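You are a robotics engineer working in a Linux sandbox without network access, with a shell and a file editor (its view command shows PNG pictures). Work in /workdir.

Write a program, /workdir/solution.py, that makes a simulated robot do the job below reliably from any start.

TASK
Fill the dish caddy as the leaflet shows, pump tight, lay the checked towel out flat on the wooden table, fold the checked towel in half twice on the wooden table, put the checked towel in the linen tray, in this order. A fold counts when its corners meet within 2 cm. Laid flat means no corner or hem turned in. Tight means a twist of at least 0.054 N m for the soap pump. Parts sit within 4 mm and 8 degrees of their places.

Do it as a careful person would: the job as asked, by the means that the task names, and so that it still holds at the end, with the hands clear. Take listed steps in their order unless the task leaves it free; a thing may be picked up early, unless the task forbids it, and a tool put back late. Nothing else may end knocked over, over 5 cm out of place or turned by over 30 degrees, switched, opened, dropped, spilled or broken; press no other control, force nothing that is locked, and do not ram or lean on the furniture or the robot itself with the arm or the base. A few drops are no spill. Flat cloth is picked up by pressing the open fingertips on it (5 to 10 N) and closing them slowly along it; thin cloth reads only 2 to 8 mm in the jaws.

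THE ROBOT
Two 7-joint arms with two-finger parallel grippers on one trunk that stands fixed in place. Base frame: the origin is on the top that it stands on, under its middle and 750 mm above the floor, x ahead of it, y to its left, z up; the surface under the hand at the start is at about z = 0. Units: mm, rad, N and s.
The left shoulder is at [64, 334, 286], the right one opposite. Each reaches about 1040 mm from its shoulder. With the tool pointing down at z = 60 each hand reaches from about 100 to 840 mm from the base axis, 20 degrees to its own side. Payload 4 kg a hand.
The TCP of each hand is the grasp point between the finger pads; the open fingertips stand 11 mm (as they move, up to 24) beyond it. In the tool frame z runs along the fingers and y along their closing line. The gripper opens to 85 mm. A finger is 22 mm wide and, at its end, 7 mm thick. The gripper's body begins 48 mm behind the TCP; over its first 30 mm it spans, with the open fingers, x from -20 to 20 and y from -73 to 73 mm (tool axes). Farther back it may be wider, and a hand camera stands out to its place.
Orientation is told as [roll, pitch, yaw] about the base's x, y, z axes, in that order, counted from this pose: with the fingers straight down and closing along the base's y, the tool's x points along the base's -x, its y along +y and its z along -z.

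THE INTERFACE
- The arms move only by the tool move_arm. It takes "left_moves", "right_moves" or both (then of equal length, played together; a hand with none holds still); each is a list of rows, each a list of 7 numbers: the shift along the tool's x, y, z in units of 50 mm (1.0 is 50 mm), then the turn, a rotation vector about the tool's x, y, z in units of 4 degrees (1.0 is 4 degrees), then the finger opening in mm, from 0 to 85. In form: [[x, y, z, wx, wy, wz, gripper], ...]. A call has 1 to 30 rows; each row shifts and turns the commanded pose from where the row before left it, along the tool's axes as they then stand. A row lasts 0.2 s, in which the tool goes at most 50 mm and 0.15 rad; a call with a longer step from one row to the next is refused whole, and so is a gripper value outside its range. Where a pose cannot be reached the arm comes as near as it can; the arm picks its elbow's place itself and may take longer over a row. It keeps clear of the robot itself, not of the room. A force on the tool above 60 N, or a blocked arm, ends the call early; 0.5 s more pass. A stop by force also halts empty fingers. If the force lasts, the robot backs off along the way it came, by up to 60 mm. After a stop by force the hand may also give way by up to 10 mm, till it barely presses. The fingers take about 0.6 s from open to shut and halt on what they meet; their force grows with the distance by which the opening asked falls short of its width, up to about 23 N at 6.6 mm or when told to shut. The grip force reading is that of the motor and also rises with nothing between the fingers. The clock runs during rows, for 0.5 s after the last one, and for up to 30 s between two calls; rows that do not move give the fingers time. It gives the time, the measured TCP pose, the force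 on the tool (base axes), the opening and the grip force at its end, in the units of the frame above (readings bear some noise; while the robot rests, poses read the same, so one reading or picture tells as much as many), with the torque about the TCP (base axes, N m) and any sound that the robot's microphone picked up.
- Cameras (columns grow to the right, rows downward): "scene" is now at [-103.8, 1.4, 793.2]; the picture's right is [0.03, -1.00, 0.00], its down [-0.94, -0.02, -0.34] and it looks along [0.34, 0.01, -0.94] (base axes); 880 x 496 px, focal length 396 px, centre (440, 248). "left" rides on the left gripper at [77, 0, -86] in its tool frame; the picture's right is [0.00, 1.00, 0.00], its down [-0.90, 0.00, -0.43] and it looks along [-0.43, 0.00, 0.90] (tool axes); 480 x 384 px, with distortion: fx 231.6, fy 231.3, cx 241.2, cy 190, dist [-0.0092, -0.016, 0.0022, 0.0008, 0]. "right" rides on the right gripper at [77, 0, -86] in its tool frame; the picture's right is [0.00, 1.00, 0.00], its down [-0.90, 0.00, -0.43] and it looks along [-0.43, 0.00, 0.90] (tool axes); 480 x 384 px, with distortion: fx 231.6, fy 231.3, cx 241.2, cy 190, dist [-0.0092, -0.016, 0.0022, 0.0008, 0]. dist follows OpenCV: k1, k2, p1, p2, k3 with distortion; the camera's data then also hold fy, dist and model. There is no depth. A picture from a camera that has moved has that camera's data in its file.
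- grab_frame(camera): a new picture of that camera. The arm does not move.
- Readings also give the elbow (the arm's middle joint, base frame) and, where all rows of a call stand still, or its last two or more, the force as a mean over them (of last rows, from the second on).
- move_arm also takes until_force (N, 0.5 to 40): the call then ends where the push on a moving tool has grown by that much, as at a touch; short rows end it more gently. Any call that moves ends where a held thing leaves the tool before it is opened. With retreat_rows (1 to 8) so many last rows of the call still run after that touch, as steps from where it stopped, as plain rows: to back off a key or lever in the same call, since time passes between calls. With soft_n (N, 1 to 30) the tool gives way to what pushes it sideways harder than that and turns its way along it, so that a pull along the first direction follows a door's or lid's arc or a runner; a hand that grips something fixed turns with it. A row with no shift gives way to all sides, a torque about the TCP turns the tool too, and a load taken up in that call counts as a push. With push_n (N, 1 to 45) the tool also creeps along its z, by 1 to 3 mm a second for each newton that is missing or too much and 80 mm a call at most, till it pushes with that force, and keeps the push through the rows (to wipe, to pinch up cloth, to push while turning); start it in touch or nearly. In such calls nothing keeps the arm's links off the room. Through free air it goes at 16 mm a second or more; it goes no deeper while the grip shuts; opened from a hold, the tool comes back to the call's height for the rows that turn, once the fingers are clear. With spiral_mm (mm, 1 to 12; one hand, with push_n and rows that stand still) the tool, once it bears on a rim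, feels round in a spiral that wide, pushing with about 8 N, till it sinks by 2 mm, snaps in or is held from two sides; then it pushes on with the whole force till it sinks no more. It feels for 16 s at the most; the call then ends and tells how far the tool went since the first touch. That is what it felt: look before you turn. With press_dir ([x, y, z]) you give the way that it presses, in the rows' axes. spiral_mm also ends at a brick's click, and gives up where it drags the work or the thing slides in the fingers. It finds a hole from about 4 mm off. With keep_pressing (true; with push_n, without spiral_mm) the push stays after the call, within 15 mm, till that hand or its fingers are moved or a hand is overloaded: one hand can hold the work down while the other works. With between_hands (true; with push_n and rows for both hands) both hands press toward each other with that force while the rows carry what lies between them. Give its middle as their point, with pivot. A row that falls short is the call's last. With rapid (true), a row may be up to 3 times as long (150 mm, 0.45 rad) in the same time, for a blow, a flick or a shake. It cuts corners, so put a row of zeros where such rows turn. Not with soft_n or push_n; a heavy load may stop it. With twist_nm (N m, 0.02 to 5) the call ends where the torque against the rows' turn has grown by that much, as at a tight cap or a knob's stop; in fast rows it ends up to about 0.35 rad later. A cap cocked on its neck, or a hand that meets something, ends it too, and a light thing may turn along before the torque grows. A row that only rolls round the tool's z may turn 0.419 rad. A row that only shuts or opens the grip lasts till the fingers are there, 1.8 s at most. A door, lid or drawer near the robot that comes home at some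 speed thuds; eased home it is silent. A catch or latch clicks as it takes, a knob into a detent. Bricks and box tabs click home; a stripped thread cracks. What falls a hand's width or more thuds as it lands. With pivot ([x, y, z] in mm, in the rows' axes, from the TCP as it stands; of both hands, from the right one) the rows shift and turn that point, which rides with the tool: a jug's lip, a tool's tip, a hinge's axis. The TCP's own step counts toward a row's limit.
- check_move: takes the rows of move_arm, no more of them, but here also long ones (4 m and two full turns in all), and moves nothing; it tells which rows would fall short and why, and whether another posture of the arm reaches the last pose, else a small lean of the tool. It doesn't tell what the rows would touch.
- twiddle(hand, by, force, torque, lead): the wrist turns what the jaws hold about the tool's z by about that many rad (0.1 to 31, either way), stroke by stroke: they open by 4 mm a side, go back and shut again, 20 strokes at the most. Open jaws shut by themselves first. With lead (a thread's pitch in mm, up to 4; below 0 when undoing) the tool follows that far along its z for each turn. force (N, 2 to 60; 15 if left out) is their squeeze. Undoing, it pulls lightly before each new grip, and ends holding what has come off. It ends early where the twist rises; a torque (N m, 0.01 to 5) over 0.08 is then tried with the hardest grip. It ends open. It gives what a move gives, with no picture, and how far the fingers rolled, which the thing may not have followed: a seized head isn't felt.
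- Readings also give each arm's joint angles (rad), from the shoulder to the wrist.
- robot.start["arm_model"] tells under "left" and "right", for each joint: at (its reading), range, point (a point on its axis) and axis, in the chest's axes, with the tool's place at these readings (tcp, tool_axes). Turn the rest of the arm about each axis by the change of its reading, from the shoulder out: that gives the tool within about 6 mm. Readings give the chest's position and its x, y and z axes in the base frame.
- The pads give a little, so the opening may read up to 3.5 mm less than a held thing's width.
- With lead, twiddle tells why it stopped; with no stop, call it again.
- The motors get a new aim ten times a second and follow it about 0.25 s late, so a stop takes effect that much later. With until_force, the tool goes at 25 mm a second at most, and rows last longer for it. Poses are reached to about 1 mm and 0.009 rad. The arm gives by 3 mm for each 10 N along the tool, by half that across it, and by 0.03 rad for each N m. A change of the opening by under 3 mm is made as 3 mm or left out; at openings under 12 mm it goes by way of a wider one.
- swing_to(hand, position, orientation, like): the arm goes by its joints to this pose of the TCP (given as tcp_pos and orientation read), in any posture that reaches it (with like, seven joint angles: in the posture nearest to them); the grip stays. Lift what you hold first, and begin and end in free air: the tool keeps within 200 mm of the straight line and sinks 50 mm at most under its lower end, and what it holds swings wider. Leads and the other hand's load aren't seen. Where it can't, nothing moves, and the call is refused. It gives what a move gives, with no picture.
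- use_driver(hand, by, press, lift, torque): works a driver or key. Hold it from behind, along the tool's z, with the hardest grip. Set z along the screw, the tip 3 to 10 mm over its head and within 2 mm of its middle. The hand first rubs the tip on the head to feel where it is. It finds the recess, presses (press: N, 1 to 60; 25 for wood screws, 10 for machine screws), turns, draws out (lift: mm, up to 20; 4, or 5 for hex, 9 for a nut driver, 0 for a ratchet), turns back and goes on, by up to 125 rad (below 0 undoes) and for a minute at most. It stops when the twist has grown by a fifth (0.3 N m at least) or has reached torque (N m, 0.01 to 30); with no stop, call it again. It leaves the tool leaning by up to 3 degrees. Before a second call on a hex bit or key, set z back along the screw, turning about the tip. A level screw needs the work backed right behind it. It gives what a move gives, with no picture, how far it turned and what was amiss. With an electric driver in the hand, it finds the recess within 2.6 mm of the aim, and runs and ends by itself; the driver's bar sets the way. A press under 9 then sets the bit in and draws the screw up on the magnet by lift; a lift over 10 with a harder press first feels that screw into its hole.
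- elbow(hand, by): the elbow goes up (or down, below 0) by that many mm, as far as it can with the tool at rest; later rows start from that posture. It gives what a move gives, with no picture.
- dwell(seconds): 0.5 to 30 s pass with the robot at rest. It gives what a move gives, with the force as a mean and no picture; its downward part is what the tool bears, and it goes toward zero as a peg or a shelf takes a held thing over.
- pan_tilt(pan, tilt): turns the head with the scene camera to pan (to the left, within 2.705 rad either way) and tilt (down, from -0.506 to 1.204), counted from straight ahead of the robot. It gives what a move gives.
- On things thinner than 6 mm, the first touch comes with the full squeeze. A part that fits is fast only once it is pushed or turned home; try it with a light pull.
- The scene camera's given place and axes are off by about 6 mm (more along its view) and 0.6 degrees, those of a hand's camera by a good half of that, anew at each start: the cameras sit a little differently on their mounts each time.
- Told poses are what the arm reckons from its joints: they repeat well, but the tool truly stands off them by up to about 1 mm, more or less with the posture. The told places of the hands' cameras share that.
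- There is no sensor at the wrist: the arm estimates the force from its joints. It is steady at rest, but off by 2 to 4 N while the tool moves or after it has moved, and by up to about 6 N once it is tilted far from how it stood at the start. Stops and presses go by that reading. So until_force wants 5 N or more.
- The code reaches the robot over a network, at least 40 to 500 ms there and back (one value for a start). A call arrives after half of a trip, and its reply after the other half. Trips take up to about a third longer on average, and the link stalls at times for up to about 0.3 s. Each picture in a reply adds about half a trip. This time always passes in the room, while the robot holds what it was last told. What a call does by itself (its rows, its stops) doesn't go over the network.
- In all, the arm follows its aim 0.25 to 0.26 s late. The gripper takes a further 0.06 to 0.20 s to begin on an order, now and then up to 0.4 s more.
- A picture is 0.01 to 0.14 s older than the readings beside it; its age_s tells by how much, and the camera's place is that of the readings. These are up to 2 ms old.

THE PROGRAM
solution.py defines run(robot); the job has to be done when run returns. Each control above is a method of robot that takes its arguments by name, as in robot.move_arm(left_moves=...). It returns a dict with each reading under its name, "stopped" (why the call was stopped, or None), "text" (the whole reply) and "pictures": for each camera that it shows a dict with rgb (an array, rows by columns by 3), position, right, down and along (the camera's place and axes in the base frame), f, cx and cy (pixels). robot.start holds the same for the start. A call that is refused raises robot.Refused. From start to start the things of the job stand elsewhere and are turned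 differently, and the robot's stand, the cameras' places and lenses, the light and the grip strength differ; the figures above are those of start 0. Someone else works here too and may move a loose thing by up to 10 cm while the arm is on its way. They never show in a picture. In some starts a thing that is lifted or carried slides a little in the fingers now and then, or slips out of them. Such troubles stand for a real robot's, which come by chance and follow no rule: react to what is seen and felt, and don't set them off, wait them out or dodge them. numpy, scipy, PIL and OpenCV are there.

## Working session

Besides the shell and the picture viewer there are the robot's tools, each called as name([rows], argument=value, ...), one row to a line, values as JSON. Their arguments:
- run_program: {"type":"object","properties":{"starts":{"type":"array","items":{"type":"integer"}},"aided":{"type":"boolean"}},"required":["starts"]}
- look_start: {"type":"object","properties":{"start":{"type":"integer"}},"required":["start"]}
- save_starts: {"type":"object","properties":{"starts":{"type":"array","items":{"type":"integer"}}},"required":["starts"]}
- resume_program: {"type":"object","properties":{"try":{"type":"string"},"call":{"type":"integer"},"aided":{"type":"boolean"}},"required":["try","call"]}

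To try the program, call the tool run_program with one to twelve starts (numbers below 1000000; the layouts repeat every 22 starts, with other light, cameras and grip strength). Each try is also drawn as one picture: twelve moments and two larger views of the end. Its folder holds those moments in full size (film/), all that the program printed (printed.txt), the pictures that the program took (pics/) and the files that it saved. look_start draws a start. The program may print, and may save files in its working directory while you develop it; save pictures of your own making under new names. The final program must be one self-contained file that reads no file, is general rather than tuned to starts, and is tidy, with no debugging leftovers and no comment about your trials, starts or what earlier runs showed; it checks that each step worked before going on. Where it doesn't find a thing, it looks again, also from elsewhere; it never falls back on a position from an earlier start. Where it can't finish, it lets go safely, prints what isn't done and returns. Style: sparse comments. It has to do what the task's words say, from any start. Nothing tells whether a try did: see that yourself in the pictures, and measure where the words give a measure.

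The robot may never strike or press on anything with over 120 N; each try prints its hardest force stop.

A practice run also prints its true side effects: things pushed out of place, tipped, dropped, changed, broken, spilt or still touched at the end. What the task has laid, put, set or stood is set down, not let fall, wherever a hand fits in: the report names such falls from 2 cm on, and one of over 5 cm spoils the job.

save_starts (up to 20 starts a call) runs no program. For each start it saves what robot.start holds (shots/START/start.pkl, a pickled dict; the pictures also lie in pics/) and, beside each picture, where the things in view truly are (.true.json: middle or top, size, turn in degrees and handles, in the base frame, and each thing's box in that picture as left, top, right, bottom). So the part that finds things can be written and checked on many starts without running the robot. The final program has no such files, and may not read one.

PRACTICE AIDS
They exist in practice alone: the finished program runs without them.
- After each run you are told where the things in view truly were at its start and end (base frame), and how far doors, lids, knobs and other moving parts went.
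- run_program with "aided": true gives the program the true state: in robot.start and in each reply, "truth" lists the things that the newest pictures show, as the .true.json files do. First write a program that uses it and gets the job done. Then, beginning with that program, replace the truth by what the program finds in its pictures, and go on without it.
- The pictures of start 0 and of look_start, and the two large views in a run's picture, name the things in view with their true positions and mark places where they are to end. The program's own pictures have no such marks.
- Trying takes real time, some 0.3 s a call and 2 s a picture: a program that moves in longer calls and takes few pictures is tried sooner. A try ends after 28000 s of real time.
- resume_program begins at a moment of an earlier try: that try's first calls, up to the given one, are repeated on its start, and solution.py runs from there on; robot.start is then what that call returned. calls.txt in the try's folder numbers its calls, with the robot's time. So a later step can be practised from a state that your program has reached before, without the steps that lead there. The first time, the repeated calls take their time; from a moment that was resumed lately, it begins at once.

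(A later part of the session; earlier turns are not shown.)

```bash
cd /workdir; cat dev/cloth.py
```

```text
# ---------------------------------------------------------------- seeing the towel

LENGTH, BREADTH, CHECK = 492.0, 328.0, 33.0
SIZES = (LENGTH, BREADTH), (BREADTH, LENGTH / 2), (LENGTH / 2, BREADTH / 2)
DIAGONAL = math.hypot(LENGTH, BREADTH)


def tints(rgb, blur=0.8):
    """Log ratios that don't depend on brightness: green over red, and red over blue."""
    log = np.log(cv2.GaussianBlur(rgb.astype(np.float32), (0, 0), blur) + 8)
    return log[..., 1] - log[..., 0], log[..., 0] - log[..., 2]


def largest(mask):
    n, labels, stats, _ = cv2.connectedComponentsWithStats(mask.astype(np.uint8))
    return labels == 1 + np.argmax(stats[1:, cv2.CC_STAT_AREA]) if n > 1 else mask.astype(bool)


class Plan:
    """A picture laid onto a level plane: rows run along x, columns along y."""

    def __init__(self, view, low, high, res, z):
        self.low, self.high, self.res, self.z = vec(*low[:2]), high, res, z
        self.points = level_grid(low, high, res, z)
        uv = view.project(self.points).astype(np.float32)
        self.rgb = cv2.remap(view.rgb, uv[..., 0], uv[..., 1], cv2.INTER_LINEAR)
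        self.seen = view.sees(self.points)

    def sample(self, image, P):
        index = (np.asarray(P)[..., :2] - self.low) / self.res
        return ndimage.map_coordinates(image.astype(np.float32), np.moveaxis(index, -1, 0), order=1)

    def outline(self, mask):
        contours = cv2.findContours(mask.astype(np.uint8), cv2.RETR_EXTERNAL, cv2.CHAIN_APPROX_NONE)[0]
        c = max(contours, key=len)[:, 0]
        return self.points[c[:, 1], c[:, 0]]


class Corner:
    """A place to pinch: a tip, the way into the cloth and, at a true corner, its two hems."""

    def __init__(self, point, inward, hems=None, score=0.0):
        self.point, self.inward, self.hems, self.score = point, unit(inward), hems, score


def fit_line(points):
    middle = points.mean(0)
    _, s, vt = np.linalg.svd(points - middle, full_matrices=False)
    return middle, vt[0], s[1] / math.sqrt(len(points))


def crossing(p, d, q, e):
    return p + d * np.linalg.lstsq(np.c_[d, -e], q - p, rcond=None)[0][0]


def sides(ring):
    return np.linalg.norm(ring - np.roll(ring, -1, 0), axis=1)


class Cloth(Plan):
    """The towel as it lies on the table."""

    def __init__(self, view, low, high, res=1.5, z=2.0):
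        super().__init__(view, low, high, res, z)
        self.green, warm = tints(self.rgb)
        green = cv2.morphologyEx(((self.green > 0.3) & self.seen).astype(np.uint8), cv2.MORPH_OPEN, disc(1))
        body = self.body = largest(cv2.morphologyEx(green, cv2.MORPH_CLOSE, disc(14 / res)))
        if body.sum() * res ** 2 < 1500:
            raise Failed("the towel is not in sight")
        away = ndimage.distance_transform_edt(~body) * res
        white = np.percentile(warm[body & self.seen], 90)
        wood = warm[(away > 14) & (away < 60) & self.seen & (warm > white + 0.15)]
        limit = white + 0.45 * ((np.median(wood) if wood.size else white + 0.6) - white)
        mask = (((warm < limit) | (green > 0)) & (away < 15) & self.seen).astype(np.uint8)
        mask = cv2.morphologyEx(cv2.morphologyEx(mask, cv2.MORPH_CLOSE, disc(2)), cv2.MORPH_OPEN, disc(2))
        self.mask = ndimage.binary_fill_holes(largest(mask))
        self.area = self.mask.sum() * res ** 2
        self.edge = self.outline(self.mask)
        self.centre = self.points[self.mask].mean(0)
        self.corners = self.find_corners()

    def weave(self, point, a, b, size=62):
        """How well the checks run along a and b, undisturbed, in the square at point (0 to 1)."""
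        t = np.arange(4, size, 2.0)
        P = point + t[:, None, None] * a + t[None, :, None] * b
        if self.sample(self.seen, P).mean() < 0.9:
            return 0.0
        patch = self.sample(self.green, P)
        patch = (patch - patch.mean()) / (np.linalg.norm(patch - patch.mean()) + 1e-6)
        period, phase = (g.reshape(-1, 1) for g in np.meshgrid(CHECK * vec(0.9, 1, 1.1, 1.2), np.arange(0, 1, 0.05)))
        stripes = np.clip((np.abs((t / period - phase) % 1 - 0.5) - 0.15) * 8 + 0.5, 0, 1)
        along_a, along_b = (stripes[np.argmax(stripes @ (m - m.mean()) / stripes.std(1))]
                            for m in (patch.mean(1), patch.mean(0)))
        model = np.outer(along_a, along_b)
        return float(np.sum(patch * model) / (np.linalg.norm(model - model.mean()) + 1e-6))

    def tips(self, span=30):
        """Indices of the outline's sharpest outward points."""
        k = int(span / self.res / 1.15)
        chord = (np.roll(self.edge, k, 0) + np.roll(self.edge, -k, 0)) / 2
        sharp = np.linalg.norm(chord - self.edge, axis=1) * (self.sample(self.mask, chord) > 0.5)
        peaks = (sharp == ndimage.maximum_filter1d(sharp, 2 * k, mode="wrap")) & (sharp > 0.35 * span)
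        return np.flatnonzero(peaks)

    def find_corners(self):
        """The towel's own corners that lie flat and free: square, straight and true to the weave."""
        found, steps = [], np.arange(1, int(70 / self.res))
        clear = cv2.erode(self.seen.astype(np.uint8), disc(3), borderValue=0)
        for i in self.tips():
            tip, lines = self.edge[i], []
            for way in (1, -1):
                side = self.edge[(i + way * steps) % len(self.edge)]
                r = np.linalg.norm(side - tip, axis=1)
                side = side[(r > 7) & (r < 52)]
                if len(side) > 12 and r.max() > 48 and self.sample(clear, side).mean() > 0.9:
                    middle, d, rms = fit_line(side)
                    lines.append((middle, d * np.sign(d @ (middle - tip)), rms))
            if len(lines) < 2:
                continue
            (p, a, rms_a), (q, b, rms_b) = lines
            point = crossing(p, a, q, b)
            if max(rms_a, rms_b) < 2.2 and abs(a @ b) < 0.34 and norm(point - tip) < 9:
                score = self.weave(point, a, b)
                if score > 0.68 and all(norm(point - c.point) > 20 for c in found):
                    found.append(Corner(point, a + b, (a, b), score))
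        return found

    def extremity(self, way, near=None):
        """The outline's farthest point along a direction, as a place to pinch."""
        edge = self.edge if near is None else self.edge[np.linalg.norm(self.edge - near, axis=1) < 90]
        if not len(edge):
            raise Failed("the towel is not where it was")
        point = edge[np.argmax(edge @ way)]
        around = self.points[self.mask & (np.linalg.norm(self.points - point, axis=-1) < 45)]
        return Corner(point, around.mean(0) - point)

    def corner_near(self, point, reach):
        near = [c for c in self.corners if norm(c.point - point) < reach]
        return min(near, key=lambda c: norm(c.point - point), default=None)

    def long_hems(self):
        """Pairs of corners (left one first) with a long hem stretched between them."""
        pairs = []
        for a in self.corners:
            for b in self.corners:
                d = a.point - b.point
                if d[1] > 0 and -65 < norm(d) - LENGTH < 20 and \
                        max(h @ unit(d) for h in b.hems) > 0.9 and max(-h @ unit(d) for h in a.hems) > 0.9:
                    pairs.append((a, b))
        return sorted(pairs, key=lambda pair: -norm(pair[0].point - pair[1].point))

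    def hem_from(self, corner, way):
        """The far end of the straight piece of outline that leaves a corner along one of its hems."""
        start = np.argmin(np.linalg.norm(self.edge - corner.point, axis=1))
        walk = np.roll(self.edge, -start, 0) - corner.point
        walk = walk if walk[20] @ way > walk[-20] @ way else walk[::-1]
        end = 30
        while end < len(walk) // 2:
            middle, d, _ = fit_line(walk[:end])
            if np.abs(np.cross(walk[:end + 5] - middle, d)[:, 2]).max() > 7:
                break
            end += 5
        return corner.point + walk[end - 1]

    def bounds(self, edge):
        """The least rectangle round an outline, as a ring of corners that begins with a long side."""
        ring = [at_height(p, self.z) for p in cv2.boxPoints(cv2.minAreaRect(edge[:, :2].astype(np.float32)))]
        return np.roll(ring, int(norm(ring[0] - ring[1]) < norm(ring[1] - ring[2])), 0)

    def rectangle(self, size, slack=(13, 13), stray=8):
        """The ring of corners if the towel lies as a rectangle of this size, with no more slack in its sides."""
        ring, lines = self.bounds(self.edge), []
        if np.abs(sides(ring)[:2] - size).max() > 40:
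            return None
        for a, b in zip(ring, np.roll(ring, -1, 0)):
            along, off = (self.edge - a) @ unit(b - a), np.abs(np.cross(self.edge - a, unit(b - a))[:, 2])
            side = self.edge[(np.abs(along / norm(b - a) - 0.5) < 0.4) & (off < 45)]
            lines.append(fit_line(side if len(side) > 20 else np.array([a, b]))[:2])
        ring = np.array([crossing(*lines[i - 1], *lines[i]) for i in range(4)])
        polygon, excess = ring[:, :2].astype(np.float32), sides(ring) - np.tile(size, 2)
        off = [abs(cv2.pointPolygonTest(polygon, (float(x), float(y)), True)) for x, y, _ in self.edge[::2]]
        note('rect', size, excess, 'stray %.1f'%np.percentile(off, 98))
        return ring if excess.max() < 13 and min(excess + np.tile(slack, 2)) > 0 and np.percentile(off, 98) < stray else None

    def all_corners(self, slack, stray=8):
        """The four corners in a ring, if the towel lies open and none of them is turned in."""
        ring = self.rectangle(SIZES[0], slack, stray)
        corners = [None] if ring is None else [self.corner_near(p, stray + 4) for p in ring]
        return corners if all(corners) else None

    def lies_folded_in(self, tray):
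        edge = self.outline(self.body)
        excess = sides(self.bounds(edge))[:2] - SIZES[2]
        note('in tray', np.abs(tray.own(edge)).max(0), excess)
        return np.all(np.abs(tray.own(edge)[:, :2]) < (156, 116)) and excess.min() > -35 and excess.max() < 16

    def has_moved(self, view):
        """Whether a newer picture shows green where there was none."""
        green = tints(Plan(view, self.low, self.high, self.res, self.z).rgb)[0] > 0.3
        before = cv2.dilate((self.green > 0.2).astype(np.uint8), disc(2)) > 0
        note('moved? %.3f'%(np.sum(green & ~before)/(green.sum()+1)))
        return np.sum(green & ~before) > 0.08 * green.sum() + 150
```

```bash
cd /workdir; sed -n 1,420p dev/towel.py
```

```text
# ---------------------------------------------------------------- the tray

TRAY = Shape([(np.vstack([lathe((18, 0), (18, 28), middle=c, sides=24) for c in frame((274, 194), (0, 0, 0))]), "grey")],
             spacing=8)
RIM = vec(0, -113, 32)
LEVEL = (15, 15, 0.01, 0.01, 0.01, 80)


def reaching(arm, p, yaw, free=0.0):
    """Tool axes for a point: fingers down, leaning no more than it takes, toward yaw + free if that will do."""
    out = heading(p - arm.point[0])
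    leans = sorted(np.arange(-0.7, 1.3, 0.05), key=abs)
    for way, lean in [(yaw + free, a) for a in leans if abs(a) < 0.42] + [(out, a) for a in leans]:
        q, margin = arm.solve(p, down(way, lean) @ rz(way - out - math.pi))
        if margin > 0.06 and q[3] > 0.55:
            return down(way, lean) @ rz(way - yaw)
    raise Failed("a place is out of reach")


class Tray:
    """Finds the linen tray and slides it by its rim with the left hand."""

    def __init__(self, rig):
        self.rig, self.home, self.seen, self.aside = rig, None, None, False

    def find(self):
        rig = self.rig
        for y in (-150, -60, 300):
            rig.fly({"right": (vec(380, -420, 300), down(1.57))}, 250)
            rig.fly({"left": (vec(520, y, 330), reaching(rig.arm["left"], vec(520, y, 330), -2.5))}, 250)
            view = rig.look("scene")
            guesses = Evidence([view], (60, -350), (620, 560), TRAY.tones, 5, 32).guesses(
                TRAY, [(np.eye(3), turns(180, 4) - math.pi / 2, [0])], 3)
            tray = max((refine(guess, [view], spread=LEVEL) for guess in guesses), key=lambda t: t.score)
            if tray.score > SURE:
                self.seen = tray
                return tray, view
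        raise Failed("the linen tray was not found")

    def true_scene_camera(self):
        """Measures the tray with the right hand's camera, and corrects the scene camera's mount by it."""
        rig, views = self.rig, []
        tray, view = self.find()
        rig.fly({"left": (vec(330, 420, 330), down(-1.57))}, 250)
        for yaw, slant in ((1.5, 0.3), (2.1, 0.4)):
            p, R = eye(tray.p, yaw, 370, slant)
            rig.fly({"right": (p, R)}, 200)
            views.append(rig.look("right"))
        true = settle(tray.nudged, LEVEL, views, reaches=(16, 12, 8, 6, 4, 3, 2, 1.5))

        def place(x):
            rig.offset["scene"] = x
            view.mount(x)
            return true

        if true.score < SURE or settle(place, (6, 6, 8, 10, 10, 10), [view], reaches=(12, 9, 6, 4, 3, 2, 1.5)).score < SURE:
            rig.offset["scene"] = np.zeros(6)
            raise Failed("the linen tray is not where it was")

    def slide(self, goal):
        rig, hand = self.rig, "left"
        for _ in range(TRIES):
            tray, _ = self.find()
            if norm(tray.p - goal.p) < 15 and norm(rotvec(tray.R.T @ goal.R)) < 0.1:
                return
            start, end = ((t.world(RIM), down(heading(-t.R[:, 0]))) for t in (tray, goal))
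            try:
                rig.grip[hand] = 40.0
                rig.fly({hand: (start[0] + 45 * UP, start[1])}, 130)
                if not rig.move({hand: start}, step=12, until_force=10):
                    rig.trace({hand: [start] * 5}, [30, 20, 10, 0, 0])
                    if 2 < rig.width(hand) < 7:
                        self.home = self.home or tray
                        rig.move({hand: (end[0] + 2 * UP, end[1])}, step=25, ease=True)
            except Failed as why:
                print(f"linen tray: {why}")
            rig.set_grip([hand], 30)
            rig.shift([hand], 70 * UP)
        raise Failed("the linen tray could not be moved")

    def set_aside(self, y):
        self.slide(Thing(TRAY, (385, y, 0)))
        self.aside = True

    def bring_back(self):
        self.slide(self.home or self.seen)
        self.aside = False


# ---------------------------------------------------------------- holding cloth

SIDE = {"left": 1, "right": -1}
ABREAST = math.pi / 2
TIPS = 24.0
INSET, SWEEP = 24.0, 30.0
ROUNDS = 40
FLANK, OVERHANG = 7.0, {1: 18.0, 2: 28.0}
Spot = collections.namedtuple("Spot", "point yaw inward", defaults=[np.zeros(3)])


def fingertips(arm, tip, yaw, free=0.0):
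    """The pose that puts the shut fingertips at a point."""
    R = reaching(arm, tip + TIPS * UP, yaw, free)
    return tip - TIPS * R[:, 2], R


def wrist_room(arm, stops):
    """How far the wrist stays from the end of its turn through these (point, yaw)."""
    angles = np.array([yaw - heading(p - arm.point[0]) for p, yaw in stops])
    angles += angles[0] % (2 * math.pi) - angles[0]
    return min(angles.min(), 2 * math.pi - angles.max(), 0.45)


class Hold:
    """One hand or both that take the towel by their spots and carry it as one."""

    def __init__(self, rig, spots, ahead=()):
        self.rig, self.spots, self.free = rig, spots, 0.0
        self.bearing = heading(spots["left"].point - spots["right"].point) if len(spots) == 2 else 0.0
        self.measure([spot.point for spot in spots.values()])

        def merit(twist):
            facing = sum(math.cos(twist[hand]) * SIDE[hand] > 0.5 for hand in spots)
            room = [wrist_room(rig.arm[hand], [(self.place(hand, centre, bearing), twist[hand] + bearing)
                                               for centre, bearing in [(self.centre, self.bearing), *ahead]])
                    for hand in spots]
            return sum(room) - 0.1 * facing - 10 * (facing == 2 and self.half < 135)

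        self.twist = max(({hand: spots[hand].yaw - self.bearing + flip for hand, flip in zip(spots, flips)}
                          for flips in itertools.product((0, math.pi), repeat=len(spots))), key=merit)

    def measure(self, points=None):
        points = points or [self.rig.pos(hand) + TIPS * self.rig.axes(hand)[:, 2] for hand in self.spots]
        self.centre, self.half = np.mean(points, axis=0), norm((points[0] - points[-1])[:2]) / 2

    def place(self, hand, centre, bearing):
        return centre + SIDE[hand] * self.half * flat(bearing)

    def poses(self, centre, bearing):
        return {hand: fingertips(self.rig.arm[hand], self.place(hand, centre, bearing), self.twist[hand] + bearing,
                                 self.free) for hand in self.spots}

    def over_spots(self, z):
        return {hand: fingertips(self.rig.arm[hand], at_height(spot.point, z), self.twist[hand] + self.bearing)
                for hand, spot in self.spots.items()}

    def stroke(self, widths, shifts, push):
        """Shuts or opens the fingers on the table; at a hem the hand goes along, so that the inner finger rests."""
        rig = self.rig
        rig.trace({hand: [(rig.pos(hand) + spot.inward * shift, rig.axes(hand)) for shift in shifts]
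                   for hand, spot in self.spots.items()}, widths, push_n=push)

    def press(self, opening, push, z=6):
        self.rig.move(self.over_spots(z), step=25)
        self.stroke([opening] * 6, [0] * 6, push)

    def pinch(self, opening, push):
        """Presses the open fingertips on the cloth and closes them along it."""
        rig = self.rig
        self.press(opening, push)
        widths = [*np.linspace(opening, 0, round(opening / 7.5) + 1)[1:], 0, 0, 0, 0]
        self.stroke(widths, [0.45 * (opening - width) for width in [opening, opening, *widths[:-2]]], push)
        self.measure()
        self.carry([at_height(self.centre, 28)], step=12)
        if not all(1 < rig.width(hand) < 16 for hand in self.spots):
            note('  MISS', [rig.width(h) for h in self.spots])
            self.carry([at_height(self.centre, 8)], step=12)
            let_go(rig, self.spots)
            raise Failed("the pinch missed the cloth")

    def slide(self, centre, bearing, push):
        """Presses on the cloth and takes it along over the table."""
        rig, turn = self.rig, bearing - self.bearing
        n = math.ceil((norm((centre - self.centre)[:2]) + abs(turn) * self.half) / 5)
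        rig.trace({hand: [(rig.pos(hand) + at_height(self.place(hand, self.centre + t * (centre - self.centre),
                                                                self.bearing + t * turn) - spot.point, 0),
                           rz(t * turn) @ rig.axes(hand)) for t in np.arange(1, n + 1) / n]
                   for hand, spot in self.spots.items()}, push_n=push)

    def scoop(self, flank):
        """Takes all layers of an edge that stands out over the table: the outer fingers lift it from below."""
        rig, flanks = self.rig, dict.fromkeys(self.spots, flank)

        def pose(hand, out, z, tilt, width=OPEN):
            R = rot([0, tilt, 0]) @ down(self.twist[hand] + self.bearing)
            pad = vec(flanks[hand] + out, self.spots[hand].point[1], z)
            return pad - width / 2 * vec(math.cos(tilt), 0, -math.sin(tilt)) - tip_length(width) * R[:, 2], R

        def go(*place, step):
            rig.move({hand: pose(hand, *place) for hand in self.spots}, step=step)

        go(40, 45, 0.3, step=30)
        go(28, -28, 0.4, step=20)
        go(10, -30, 0.6, step=8)
        for hand in self.spots:
            if not rig.move({hand: pose(hand, -12, -30, 0.6)}, step=2, until_force=5):
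                raise Failed("the table's edge was not felt")
            flanks[hand] += (rig.pos(hand) - pose(hand, 0, -30, 0.6)[0])[0]
        note('flanks', flanks)
        go(3, -30, 0.6, step=5)
        go(3, 4, 0.45, step=5)
        widths = [*np.linspace(OPEN, 0, 12)[1:], 0, 0, 0]
        rig.trace({hand: [pose(hand, 3, 4, 0.45, w) for w in [OPEN, *widths[:-1]]] for hand in self.spots}, widths)
        self.measure()
        self.free = math.pi / 2
        self.carry([self.centre + (-20, 0, 40)], step=10)
        if not all(1 < rig.width(hand) < 20 for hand in self.spots):
            self.carry([at_height(self.centre, 14)], step=12)
            let_go(rig, self.spots)
            raise Failed("the fingers missed the cloth")

    def carry(self, points, bearing=None, step=35):
        """Takes the middle between the fingertips through these points. A turn is made on the way to the first."""
        rig, bearing = self.rig, self.bearing if bearing is None else bearing
        paths = {hand: [rig.pose(hand)] for hand in self.spots}
        for centre in points:
            goals, turn = self.poses(centre, bearing), bearing - self.bearing
            angle = max(blend(paths[hand][-1], goal, [])[1] for hand, goal in goals.items())
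            n = math.ceil(max((norm(centre - self.centre) + abs(turn) * self.half) / step, angle / 0.09, 1))
            for hand, goal in goals.items():
                fractions = np.arange(1, n + 1) / n
                for t, (p, R) in zip(fractions, blend(paths[hand][-1], goal, fractions)[0]):
                    bulge = flat(self.bearing + t * turn) - (1 - t) * flat(self.bearing) - t * flat(bearing)
                    paths[hand].append((p + SIDE[hand] * self.half * bulge, R))
            self.centre, self.bearing = centre, bearing
        stopped = rig.trace({hand: path[1:] for hand, path in paths.items()})
        if stopped or any(norm(rig.pos(hand) - path[-1][0]) > 15 for hand, path in paths.items()):
            raise Failed(stopped or "a hand fell short of its goal")

    def stretch(self):
        """Moves the hands apart till the cloth between them is taut."""
        self.half = DIAGONAL / 2 - 20
        self.rig.move(self.poses(self.centre, self.bearing), step=4, until_force=6)
        self.measure()
        self.half -= 5

    def smooth_out(self):
        """Lets go while pressing, so that the outer fingers stroke the pinched corners flat."""
        self.stroke([0] * 4, [0] * 4, 8)
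        with contextlib.suppress(Slipped):
            self.stroke([*np.linspace(13, 56, 7), 56, 56], -np.linspace(0, SWEEP, 9), 8)
        let_go(self.rig, self.spots, 56)


def let_go(rig, hands, opening=40):
    with contextlib.suppress(Slipped):
        if any(rig.grip[hand] < opening for hand in hands):
            rig.trace({hand: [rig.pose(hand)] * 4 for hand in hands}, [15, opening, opening, opening])
    rig.grip.update({hand: opening for hand in hands})
    with contextlib.suppress(Slipped):
        rig.shift(hands, 70 * UP, step=25)


# ---------------------------------------------------------------- the towel's steps

class Towel:
    """Lays the towel out, folds it twice and puts it in the tray."""

    def __init__(self, rig, middle):
        self.rig, self.middle, self.tray = rig, middle, Tray(rig)
        self.brink = self.last = self.folds = None
        self.smoothed, self.random = 0, np.random.default_rng(0)

    def park(self, hands=HANDS):
        self.rig.fly({hand: (vec(370, self.middle + SIDE[hand] * 460, 290), down(-SIDE[hand] * 1.57))
                      for hand in hands}, 150)

    def see(self):
        return Cloth(self.rig.look("scene"), (100, self.middle - 390), (self.brink + 60, self.middle + 400))

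    def find_brink(self):
        """Where the table ends, far from the robot."""
        self.park()
        plan = Plan(self.rig.look("scene"), (450, self.middle - 250), (700, self.middle + 250), 2, 0)
        fall = np.diff(cv2.GaussianBlur(plan.rgb, (0, 0), 1).mean(2), axis=0)
        self.brink = float(plan.points[np.argmin(np.median(fall, axis=1)), 0, 0]) - 6

    def can_pinch(self, hand, point):
        return (190 < norm(at_height(point - self.rig.arm[hand].point[0], 0)) < 710 and norm(point[:2]) > 130 and
                point[0] < self.brink - 6 and point[1] > self.middle - 375)

    def hover(self, cloth, spots, ahead, opening):
        """Brings the hands over their spots, and makes sure that the towel still lies as it was seen."""
        rig, hold = self.rig, Hold(self.rig, spots, ahead)
        rig.grip.update({hand: opening for hand in spots})
        rig.fly(hold.over_spots(80), 140)
        if cloth.has_moved(rig.look("scene")):
            raise Moved("the towel has been moved")
        return hold

    def take(self, cloth, spots, ahead=(), opening=38):
        hold = self.hover(cloth, spots, ahead, opening)
        hold.pinch(opening, 8)
        return hold

    def by_hands(self, pair):
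        spots = dict(zip(HANDS, sorted(pair, key=lambda spot: -spot.point[1])))
        return spots if all(self.can_pinch(hand, spot.point) for hand, spot in spots.items()) else None

    def trail(self, hand):
        """Lifts the towel clear by one hand and lays it across the table, or in a heap if the tray is there."""
        rig, side, arm = self.rig, SIDE[hand], self.rig.arm[hand]
        rig.move({hand: fingertips(arm, at_height(rig.pos(hand), 280), heading(-rig.axes(hand)[:, 0]))})
        start, end = (side * 260, -side * 210) if self.tray.aside else (-200, -220)
        rig.move({hand: fingertips(arm, vec(450, self.middle + start, 545), -side * 2.2)}, ease=True)
        rig.move({hand: fingertips(arm, vec(380, self.middle + end, 21), -side * 2.2)}, step=40)
        self.last = rig.pos(hand)
        let_go(rig, [hand])

    def draw_out(self, cloth):
        """A first or fresh start: hangs the towel from a corner or a tip."""
        ways = [flat(a) for a in self.random.uniform(0, 2 * math.pi, 10)]
        away = cloth.centre if self.last is None else self.last
        for tip in cloth.corners + sorted(map(cloth.extremity, ways), key=lambda c: -norm(c.point - away)):
            point = tip.point + 28 * tip.inward
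            for hand in HANDS[::1 if point[1] > 0 else -1]:
                if self.can_pinch(hand, point):
                    self.take(cloth, {hand: Spot(point, heading(tip.inward))}, opening=42)
                    return self.trail(hand)
        raise Failed("the towel is out of reach")

    def pairs(self, cloth):
        """Two spots to hold the towel by and the way to go on, the most promising first."""
        def by_edge(corner, toward):
            along, across = sorted(corner.hems, key=lambda hem: -hem @ (toward - corner.point))
            return Spot(corner.point + INSET * along + 13 * across, heading(along) + math.pi / 2, along)

        def by_corner(corner, toward):
            along, across = sorted(corner.hems, key=lambda hem: -hem @ (toward - corner.point))
            return Spot(corner.point + 20 * along + 30 * across, heading(along))

        def by_tip(tip, toward):
            way = unit(tip.inward + unit(toward - tip.point))
            return Spot(tip.point + 28 * way, heading(way))

        for a, b in cloth.long_hems():
            yield self.lay_out, by_edge(a, b.point), by_edge(b, a.point)
        hems = [(c, cloth.hem_from(c, c.hems[k]), c.hems[1 - k]) for c in cloth.corners for k in (0, 1)]
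        for corner, end, across in sorted(hems, key=lambda h: -norm(h[1] - h[0].point)):
            way = unit(end - corner.point)
            if norm(end - corner.point) > BREADTH + 20:
                yield self.spread, by_corner(corner, end), Spot(end - 45 * way + 30 * across, heading(way))
        for corner, i in itertools.product(cloth.corners, cloth.tips()):
            span = cloth.edge[i] - corner.point
            if -100 < norm(span) - LENGTH < 15 and max(hem @ unit(span) for hem in corner.hems) > 0.96:
                tip = cloth.extremity(unit(span), cloth.edge[i])
                yield self.spread, by_corner(corner, tip.point), by_tip(tip, corner.point)
        hull = cloth.edge[spatial.ConvexHull(cloth.edge[:, :2]).vertices]
        a, b = max(itertools.combinations(hull, 2), key=lambda pair: norm(pair[0] - pair[1]))
        if norm(a - b) > 400:
            yield self.spread, by_tip(cloth.extremity(a - b), b), by_tip(cloth.extremity(b - a), a)

    def lanes(self, y):
        return [(vec(x, y, 0), ABREAST) for x in (self.brink, 250)]

    def draw_in(self, hold, x):
        """Hangs the cloth beyond the table's edge and draws it back over the edge, so that it trails flat."""
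        y, out = hold.centre[1], self.brink + 50
        hold.carry([vec(out, y, hold.centre[2]), vec(out, y, 66), vec(out - 110, y, 31), vec(x, y, 21)], step=25)

    def spread(self, cloth, spots):
        """Opens the towel further, from any two places."""
        hold = self.take(cloth, spots, self.lanes(self.middle))
        hold.half -= 5
        hold.carry([at_height(hold.centre, 180)], step=45)
        hold.carry([vec(450, self.middle, 310)], ABREAST)
        hold.stretch()
        self.draw_in(hold, self.brink - 240)
        while hold.centre[0] > 215:
            over = self.see().edge[:, 0].max() - (self.brink - 22)
            if over < 4:
                break
            hold.carry([hold.centre - (min(over + 5, 40), 0, 0)], step=20)
        hold.carry([at_height(hold.centre, 9)])
        let_go(self.rig, HANDS)

    def lay_out(self, cloth, spots):
        """Hangs the towel from both corners of a long hem and lays it down, that hem leading as it did."""
        hold = self.take(cloth, spots, self.lanes(self.middle), opening=36)
        way = np.sign((hold.centre - cloth.centre) @ flat(hold.bearing - ABREAST))
        drop, half = BREADTH - 15, LENGTH / 2 - INSET - 16
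        end = self.brink - 22 - BREADTH / 2 + way * (BREADTH / 2 - 13)
        hold.carry([at_height(hold.centre, 150)], step=45)
        hold.half = max(half, hold.half)
        hold.carry([vec(380, self.middle, drop + 30)], ABREAST)
        hold.carry([vec(end - way * (drop + 35), self.middle, drop + 30)], step=20)
        hold.carry([vec(end - way * back, self.middle, z)
                    for back, z in ((drop + 35, drop), (drop, drop - 12), (30, 28), (0, 7))], step=25)
        hold.smooth_out()

    def smooth(self, cloth, a, b):
        """Presses two corners down and strokes them apart, which takes the slack out of the hem between them."""
        spots = self.by_hands([Spot(c.point + 30 * c.inward, heading(way), way)
                               for c, d in ((a, b), (b, a)) for way in [unit(d.point - c.point)]])
        if not spots:
            raise Failed("a corner is out of reach")
        hold = self.hover(cloth, spots, (), 14)
        hold.press(14, 6)
        hold.stroke([14] * 8, -np.linspace(0, (LENGTH - norm(a.point - b.point)) / 2 + 4, 8), 6)
        self.rig.shift(HANDS, 70 * UP, step=25)

    def open_up(self, cloth):
        """One move toward a towel that lies flat."""
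        corners = cloth.all_corners((40, 16), 12)
        if corners and self.smoothed < 3:
            self.smoothed += 1
            return self.smooth(cloth, *min(corners[:2], corners[2:], key=lambda pair: norm(pair[0].point - pair[1].point)))
        self.smoothed = 0
        for go_on, *pair in self.pairs(cloth):
            if self.by_hands(pair):
                return go_on(cloth, self.by_hands(pair))
        return self.draw_out(cloth)

    def fold_once(self, cloth, ring):
        """Lifts the cloth by the middle of its long hems, so that its halves hang together, and lays it down."""
        near, far = sorted(((ring[0] + ring[1]) / 2, (ring[2] + ring[3]) / 2), key=lambda p: p[0])
        way, drop, x = unit(far - near), LENGTH / 2 - 16, self.brink - 190
        spots = {"left": Spot(far - 20 * way, heading(way)), "right": Spot(near + 20 * way, heading(way))}
```

```bash
cd /workdir; sed -n '421,$p' dev/towel.py
```

```text
        hold = self.take(cloth, spots, [(vec(x, y, 0), 0.0) for y in (175, -115)])
        self.folds = 1
        hold.half += 1
        hold.carry([at_height(hold.centre, drop + 40)], step=25)
        hold.carry([vec(x, 175, drop + 40)], 0.0, step=20)
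        hold.carry([vec(x, y, z) for y, z in ((175, drop + 8), (125, drop - 14), (-85, 32), (-115, 11))], step=15)
        let_go(self.rig, HANDS)

    def far_side(self, ring, pick=max):
        """The ends, left one first, of the side that is to be taken at the table's edge."""
        pairs = (ring[1:3], ring[[3, 0]]) if self.folds == 1 else (ring[:2], ring[2:])
        return sorted(pick(pairs, key=lambda side: side[0][0] + side[1][0]), key=lambda p: -p[1])

    def overhangs(self, ends):
        return all(abs(p[0] - self.brink - FLANK - OVERHANG[self.folds]) < 5 for p in ends) and abs(ends[0][1] + ends[1][1]) < 30

    def push_out(self, cloth, ends):
        """Slides the folded cloth till one side stands out over the table's edge."""
        along = unit(ends[0] - ends[1])
        spots = {hand: Spot(p - 70 * np.cross(along, UP) - 38 * SIDE[hand] * along, heading(along) - ABREAST)
                 for hand, p in zip(HANDS, ends)}
        goal = vec(self.brink + FLANK + OVERHANG[self.folds] - 70, 0, 0)
        hold = self.hover(cloth, spots, [(goal, ABREAST)], 14)
        hold.press(14, 8, 4 + 5 * self.folds)
        hold.slide(goal, ABREAST, 8)
        self.rig.shift(HANDS, 70 * UP, step=25)

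    def take_side(self, cloth, ends, ahead=()):
        spots = {hand: Spot(vec(self.brink, p[1] - 16 * SIDE[hand], 0), ABREAST) for hand, p in zip(HANDS, ends)}
        hold = self.hover(cloth, spots, ahead, OPEN)
        hold.scoop(self.brink + FLANK)
        return hold

    def fold_again(self, cloth, ring):
        """Turns the side that stands out over onto the opposite one."""
        ends, goals = self.far_side(ring), self.far_side(ring, min)
        hold = self.take_side(cloth, ends, [(np.mean(goals, 0), ABREAST)])
        self.folds = 2
        note('taken', cor(self.rig).tolist(), [self.rig.width(h) for h in HANDS])
        flap = np.mean(ends, 0)[0] - self.brink - FLANK + 2
        way, bearing = unit(np.mean(goals, 0) - np.mean(ends, 0)), heading(goals[0] - goals[1])
        end = at_height(np.mean(goals, 0), 0) - flap * way
        hold.carry([end - 150 * way + 135 * UP], bearing, step=15)
        hold.carry([end - back * way + z * UP for back, z in ((120, 125), (15, 32), (0, 18))], step=15)
        note('over', cor(self.rig).tolist()); self.rig.look('left')
        let_go(self.rig, HANDS)

    def stow(self, cloth, ends, tray):
        """Takes the folded towel by its open side and lays it in the tray."""
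        bearing, drop = heading(-tray.R[:, 0]) % (2 * math.pi), BREADTH / 2 - 28
        hold = self.take_side(cloth, ends, [(tray.p, bearing)])
        offs(self.rig, 'taken')
        hold.carry([vec(self.brink - 80, 0, drop + 60)], step=20)
        hold.carry([tray.world(vec(0, -70, drop + 60))], bearing, step=20)
        offs(self.rig, 'hang')
        hold.carry([tray.world(vec(0, y, z)) for y, z in ((-70, drop + 10), (-30, drop - 14), (45, 40), (62, 24))], step=15)
        offs(self.rig, 'laid')
        let_go(self.rig, HANDS, 26)

    def recover(self, why):
        """Gets both hands free; a towel that one hand still holds is laid down first."""
        rig = self.rig
        print(f"towel: {why}")
        holding = [hand for hand in HANDS if rig.grip[hand] == 0 and rig.width(hand) > 1 and
                   (rig.pos(hand)[2] > 75 or rig.pos(hand)[0] > self.brink - 150)]
        free = [hand for hand in HANDS if hand not in holding[:1]]
        with contextlib.suppress(Failed):
            let_go(rig, free)
            self.park(free)
            for hand in holding[:1]:
                self.trail(hand)
        if any(rig.grip[hand] == 0 for hand in HANDS):
            let_go(rig, HANDS)

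    def advance(self):
        """Looks how the towel lies and does the step that is next. Returns whether all is done."""
        tray = self.tray
        self.park()
        cloth = self.see()
        if self.folds == 2 and not tray.aside and cloth.lies_folded_in(tray.seen):
            return True
        if not self.folds:
            self.folds = 0 if tray.aside and cloth.all_corners((11 + 3 * self.smoothed, 13)) else None
        ring = None if self.folds is None else cloth.rectangle(SIZES[self.folds], (22, 13))
        if ring is None:
            self.folds = None
            if tray.aside:
                self.open_up(cloth)
            elif room(cloth.edge + 10 * UP, [tray.find()[0]]) < -5:
                self.draw_out(cloth)
            else:
                tray.set_aside(self.middle + 415)
        elif self.folds == 0:
            self.fold_once(cloth, ring)
        elif not self.overhangs(self.far_side(ring)):
            self.push_out(cloth, self.far_side(ring))
        elif self.folds == 1:
            self.fold_again(cloth, ring)
        else:
            self.stow(cloth, self.far_side(ring), tray.find()[0])
        return False

    def put_away(self):
        self.rig.call("pan_tilt", pan=0, tilt=1.1)
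        for _ in range(ROUNDS):
            try:
                if self.brink is None:
                    self.tray.true_scene_camera()
                    self.find_brink()
                if self.advance():
                    return
            except Failed as why:
                self.recover(why)
        raise Failed("the towel could not be put away")
```

```bash
cd /workdir; cat dev/shapes.py
```

```text
# ---------------------------------------------------------------- rigid things

def box(size, middle=(0, 0, 0)):
    return np.array([(x, y, z) for x in (-1, 1) for y in (-1, 1) for z in (-1, 1)]) * vec(*size) / 2 + middle


def lathe(*rings, middle=(0, 0, 0), sides=32):
    """Points of a round solid from (radius, height) pairs."""
    return np.array([r * flat(a) + z * UP for r, z in rings for a in np.arange(sides) * 2 * math.pi / sides]) + middle


def pillow(size, radius, middle=(0, 0, 0)):
    """Points of a box with round edges."""
    return np.array([c + radius * unit(np.sign(c) * d) for c in box(vec(*size) - 2 * radius)
                     for d in itertools.product((0, 1), repeat=3) if any(d)]) + middle


def frame(size, middle):
    return box((*size, 0), middle)[[0, 2, 6, 4]]


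class Shape:
    """Convex solids, each with a tone, and closed lines that show on their tops."""

    def __init__(self, solids, marks=(), spacing=4.5):
        self.corners = np.vstack([points for points, _ in solids])
        self.tones = [tone for _, tone in solids]
        self.planes, self.cores, edges = [], [], []
        for k, (points, _) in enumerate(solids):
            hull = spatial.ConvexHull(points)
            self.planes.append(np.unique(hull.equations.round(5), axis=0))
            self.cores.append(points.mean(0) + 0.55 * (points[::len(points) // 17 | 1] - points.mean(0)))
            normal = hull.equations[:, :3]
            for i, (face, near) in enumerate(zip(hull.simplices, hull.neighbors)):
                edges += [(*points[np.delete(face, n)], normal[i], normal[j], k)
                          for n, j in enumerate(near) if j > i and normal[i] @ normal[j] < 0.9999]
        edges += [(a, b, UP, 0 * UP, -1) for line in marks for a, b in zip(line, np.roll(line, 1, 0))]
        samples = [(a + (b - a) * (i + 0.5) / n, (b - a) / n, one, other, vec(k, 0, 0))
                   for a, b, one, other, k in edges for n in [math.ceil(norm(b - a) / spacing)] for i in range(n)]
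        self.point, self.step, self.one, self.other, owner = np.array(samples).transpose(1, 0, 2)
        self.owner = owner[:, 0].astype(int)
        self.sharp = np.sum(self.one * self.other, 1) < 0.8


class Thing:
    """A shape at a place."""

    def __init__(self, shape, p=(0, 0, 0), R=np.eye(3)):
        self.shape, self.p, self.R, self.score = shape, np.array(p, float), R, 0.0

    def world(self, P):
        return self.p + np.asarray(P) @ self.R.T

    def own(self, P):
        return (P - self.p) @ self.R

    def nudged(self, x):
        return Thing(self.shape, self.p + x[:3], rot(x[3:6] / 1000) @ self.R)

    def on(self, frame):
        return Thing(self.shape, frame.world(self.p), frame.R @ self.R)

    def within(self, frame):
        return Thing(self.shape, frame.own(self.p), frame.R.T @ self.R)

    def tilt(self):
        return math.acos(np.clip(self.R[2, 2], -1, 1))

    def distance(self, P):
        P = self.own(P)
        return np.min([(P @ planes[:, :3].T + planes[:, 3]).max(-1) for planes in self.shape.planes], 0)

    def hides(self, P, eye):
        P, eye, hidden = self.own(P), self.own(eye), np.zeros(len(P), bool)
        for planes in self.shape.planes:
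            start = P @ planes[:, :3].T + planes[:, 3] + 0.15
            slope = (eye - P) @ planes[:, :3].T + 1e-9
            cut = -start / slope
            hidden |= np.where(slope < 0, cut, 0).max(1).clip(0) < np.where(slope > 0, cut, 1).min(1)
        return hidden

    def contour(self, eye, others=()):
        """Which edge samples show from the eye, and which of them bound their solid."""
        s = self.shape
        to = self.own(eye) - s.point
        one, other = np.sum(s.one * to, 1) > 0, np.sum(s.other * to, 1) > 0
        index = np.flatnonzero((one != other) | (one & other & s.sharp))
        for thing in (self, *others):
            index = index[~thing.hides(self.world(s.point[index]), eye)]
        return index, (one != other)[index] & (s.owner[index] >= 0)


def ramp(x, low, high):
    return np.clip((x - low) / (high - low), 0, 1)


def features(view):
    """A picture's shades for finding edges, and how much each pixel looks like each tone."""
    c = cv2.GaussianBlur(view.rgb.astype(np.float32), (0, 0), 0.6)
    log = np.log(c + 8)
    light, red, yellow, blue = log.mean(2), log[..., 0] - log[..., 1], log[..., 1] - log[..., 2], log[..., 2].copy()
    grey, usual = ramp(yellow, 0.3, 0.18) * ramp(red, 0.35, 0.2), np.median(light[view.free > 0])
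    return {"shades": np.dstack([c.mean(2), c[..., 0] - c[..., 1], c[..., 2] - c[..., 1]]),
            "grey": grey,
            "cream": ramp(light - usual, 0, 0.35) * grey,
            "slate": ramp(light - usual, 0.15, -0.25) * grey,
            "white": ramp(cv2.morphologyEx(blue, cv2.MORPH_TOPHAT, disc(9)), 0.1, 0.4) * grey,
            "black": ramp(light, 4.5, 3.8) * ramp(red, 0.5, 0.3),
            "wood": ramp(yellow, 0.14, 0.26) * ramp(red, 0.65, 0.5),
            "pink": ramp(red, 0.18, 0.32) * ramp(yellow, 0.12, 0.02),
            "orange": ramp(red, 0.36, 0.56) * ramp(yellow, 0.05, 0.2)}


def pick(image, uv):
    uv = uv.astype(np.float32)
    return cv2.remap(image, uv[..., 0], uv[..., 1], cv2.INTER_LINEAR)


class Match:
    """A thing's contour in a picture, each sample snapped to the best edge across it."""

    def __init__(self, thing, view, reach, others=()):
        s, f = thing.shape, features(view)
        index, bounding = thing.contour(view.pos, others)
        seen = view.sees(thing.world(s.point[index]))
        index, bounding = index[seen], bounding[seen]
        self.view, self.own = view, s.point[index]
        P = thing.world(self.own)
        self.uv = view.project(P)
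        t = view.project(P + s.step[index] @ thing.R.T) - self.uv
        length = np.linalg.norm(t, axis=1) + 1e-6
        t /= length[:, None]
        self.normal = np.c_[t[:, 1], -t[:, 0]]
        inside = view.project(thing.world(np.array([c.mean(0) for c in s.cores])[s.owner[index]]))
        self.normal *= np.sign(np.sum(self.normal * (self.uv - inside), 1) + 1e-9)[:, None]
        self.length = length * ((P - view.pos) @ view.R[:, 2]) / view.f[0]
        self.off = self.strength = np.zeros(len(index))
        if not len(index):
            return
        steps = np.arange(-reach - 1.5, reach + 1.6, 0.5)
        line = self.uv[:, None] + steps[:, None] * self.normal[:, None]
        shades = sum(pick(f["shades"], line + a * t[:, None]) for a in (-1, 0, 1)) / 3
        edge = np.linalg.norm(shades[:, 2:] - shades[:, :-2], axis=2) / (shades[..., 0].mean(1, keepdims=True) + 15)
        liking = np.sqrt(edge) * np.exp(-(steps[1:-1] / reach) ** 2)
        for k, tone in enumerate(s.tones):
            rows = bounding & (s.owner[index] == k)
            if rows.any():
                within, without = (pick(f[tone], line[rows, 1:-1] + d * self.normal[rows, None]) for d in (-1.5, 1.5))
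                liking[rows] *= 0.3 + 0.3 * within + np.maximum(within - without, 0)
        peak = (edge[:, 1:-1] >= edge[:, 2:]) & (edge[:, 1:-1] >= edge[:, :-2])
        k = np.argmax(liking[:, 1:-1] * peak, 1) + 1
        a, b, c = (edge[np.arange(len(k)), k + d] for d in (-1, 0, 1))
        self.off = np.clip(steps[k + 1] + 0.25 * (a - c) / np.minimum(a - 2 * b + c, -1e-9), -reach, reach)
        self.strength = peak.any(1) * b * b / (b * b + 0.05 ** 2)

    def misses(self, thing):
        return np.sum((self.view.project(thing.world(self.own)) - self.uv) * self.normal, 1) - self.off


def settle(place, spread, views, others=(), reaches=(6, 4, 3, 2, 1.5)):
    """The parameters x, each of a likely size `spread`, with which the thing place(x) fits the pictures."""
    x, spread = np.zeros(len(spread)), np.array(spread, float)
    for reach in reaches:
        matches = [Match(place(x), view, reach, others) for view in views]
        weight = np.concatenate([m.strength * m.length for m in matches]) / 30
        misses = [np.concatenate([m.misses(thing) for m in matches])
                  for thing in map(place, [x, *(x + np.eye(len(x)) * 1e-3)])]
        r, J, dx = misses[0], (np.array(misses[1:]) - misses[0]).T / 1e-3, 0 * x
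        for _ in range(5):
            w = weight / (1 + ((r + J @ dx) / (reach / 2.5)) ** 2) ** 2
            dx = -np.linalg.solve(J.T @ (J * w[:, None]) + np.diag(spread ** -2), J.T @ (w * r) + x / spread ** 2)
        x = x + dx
    return rate(place(x), views, others)


def rate(thing, views, others=()):
    """Scores a thing from 0 to 1 by the edges and tones at its place."""
    matches = [Match(thing, view, 2, others) for view in views]
    length = np.concatenate([m.length for m in matches])
    edges = length @ np.concatenate([m.strength * np.exp(-m.off ** 2) for m in matches]) / (length.sum() + 40)
    tones = []
    for core, tone in zip(thing.shape.cores, thing.shape.tones):
        P, values = thing.world(core), []
        for view in views:
            seen = view.sees(P) & ~np.any([o.hides(P, view.pos) for o in others], 0)
            values += list(pick(features(view)[tone], view.project(P)[None])[0][seen])
        tones += [np.mean(values)] if values else []
    thing.score = float(edges * math.sqrt(np.mean(tones))) if tones else 0.0
    return thing


def refine(thing, views, others=(), spread=(10, 10, 6, 150, 150, 200)):
    return settle(thing.nudged, spread, views, others)


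class Evidence:
    """The edges and tones of several pictures, gathered in a block of space over the table."""

    STOREY, WAYS = 4.0, 8

    def __init__(self, views, low, high, tones, res=2.5, top=108):
        self.low, self.res = vec(*low[:2], 0), res
        self.grid = level_grid(low, high, res, 0)
        levels = np.arange(0, top, self.STOREY)
        self.edges = np.zeros((len(levels), self.WAYS, *self.grid.shape[:2]), np.float32)
        self.tones = {tone: np.zeros_like(self.edges[:, 0]) for tone in tones}
        for k, z in enumerate(levels):
            count = np.zeros(self.grid.shape[:2], np.float32)
            for view in views:
                uv, seen = view.project(self.grid + z * UP), view.sees(self.grid + z * UP)
                shades = pick(features(view)["shades"], uv)
                gx, gy = (g / (cv2.blur(shades[..., 0], (5, 5))[..., None] + 15) for g in np.gradient(shades, axis=(0, 1)))
                xx, yy, xy = ((a * b).sum(2) for a, b in ((gx, gx), (gy, gy), (gx, gy)))
                for way in range(self.WAYS):
                    a = 2 * math.pi * way / self.WAYS
                    across = np.maximum((yy - xx) * math.cos(a) - 2 * xy * math.sin(a) - 0.5 * (xx + yy), 0)
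                    self.edges[k, way] += seen * cv2.dilate(across / (across + 0.06 ** 2 + 0.1 * (xx + yy)), disc(1))
                for tone in tones:
                    self.tones[tone][k] += seen * pick(features(view)[tone], uv)
                count += seen
            for volume in (self.edges, *self.tones.values()):
                volume[k] /= np.maximum(count, min(2, len(views)))

    def gather(self, layers, P, weights):
        total = np.zeros(self.grid.shape[:2], np.float32)
        nx, ny = total.shape
        for layer, (i, j), w in zip(layers, np.rint(P[:, :2] / self.res).astype(int), weights / np.sum(weights)):
            if abs(i) < nx and abs(j) < ny:
                total[max(-i, 0):nx - max(i, 0), max(-j, 0):ny - max(j, 0)] += \
                    w * layer[max(i, 0):nx + min(i, 0), max(j, 0):ny + min(j, 0)]
        return total

    def level(self, P):
        return np.clip(np.rint(P[:, 2] / self.STOREY).astype(int), 0, len(self.edges) - 1)

    def guesses(self, shape, rests, count):
        """The likeliest poses of a shape among its ways to rest: (axes, turns about the vertical, floors)."""
        found = []
        for rest, yaws, floors in rests:
            index = Thing(shape, R=rest).contour(UP * 5000)[0]
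            step = shape.step[index] @ rest.T
            index = index[np.abs(step[:, 2]) < 0.7 * np.linalg.norm(step, axis=1)]
            index = index[::len(index) // 90 + 1]
            for yaw, floor in itertools.product(yaws, floors):
                R = rz(yaw) @ rest
                thing = Thing(shape, UP * (floor - (shape.corners @ R[2]).min()), R)
                P, step = thing.world(shape.point[index]), shape.step[index] @ R.T
                ways = np.rint(np.arctan2(step[:, 1], step[:, 0]) / math.pi * self.WAYS).astype(int) % self.WAYS
                score = self.gather([self.edges[k, w] for k, w in zip(self.level(P), ways)], P, np.linalg.norm(step, axis=1))
                cores = [(thing.world(core[::2]), tone) for core, tone in zip(shape.cores, shape.tones)]
                P = np.vstack([core for core, _ in cores])
                score *= self.gather([self.tones[tone][k] for core, tone in cores for k in self.level(core)], P, np.ones(len(P)))
                for _ in range(2):
                    i, j = np.unravel_index(np.argmax(score), score.shape)
                    found.append(Thing(shape, thing.p + self.grid[i, j], R))
                    found[-1].score = float(score[i, j])
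                    score[max(i - 6, 0):i + 7, max(j - 6, 0):j + 7] = 0
        best = []
        for thing in sorted(found, key=lambda t: -t.score):
            if len(best) < count and sum(norm(thing.p - b.p) < 20 for b in best) < 0.6 * count:
                best.append(thing)
        return best
```

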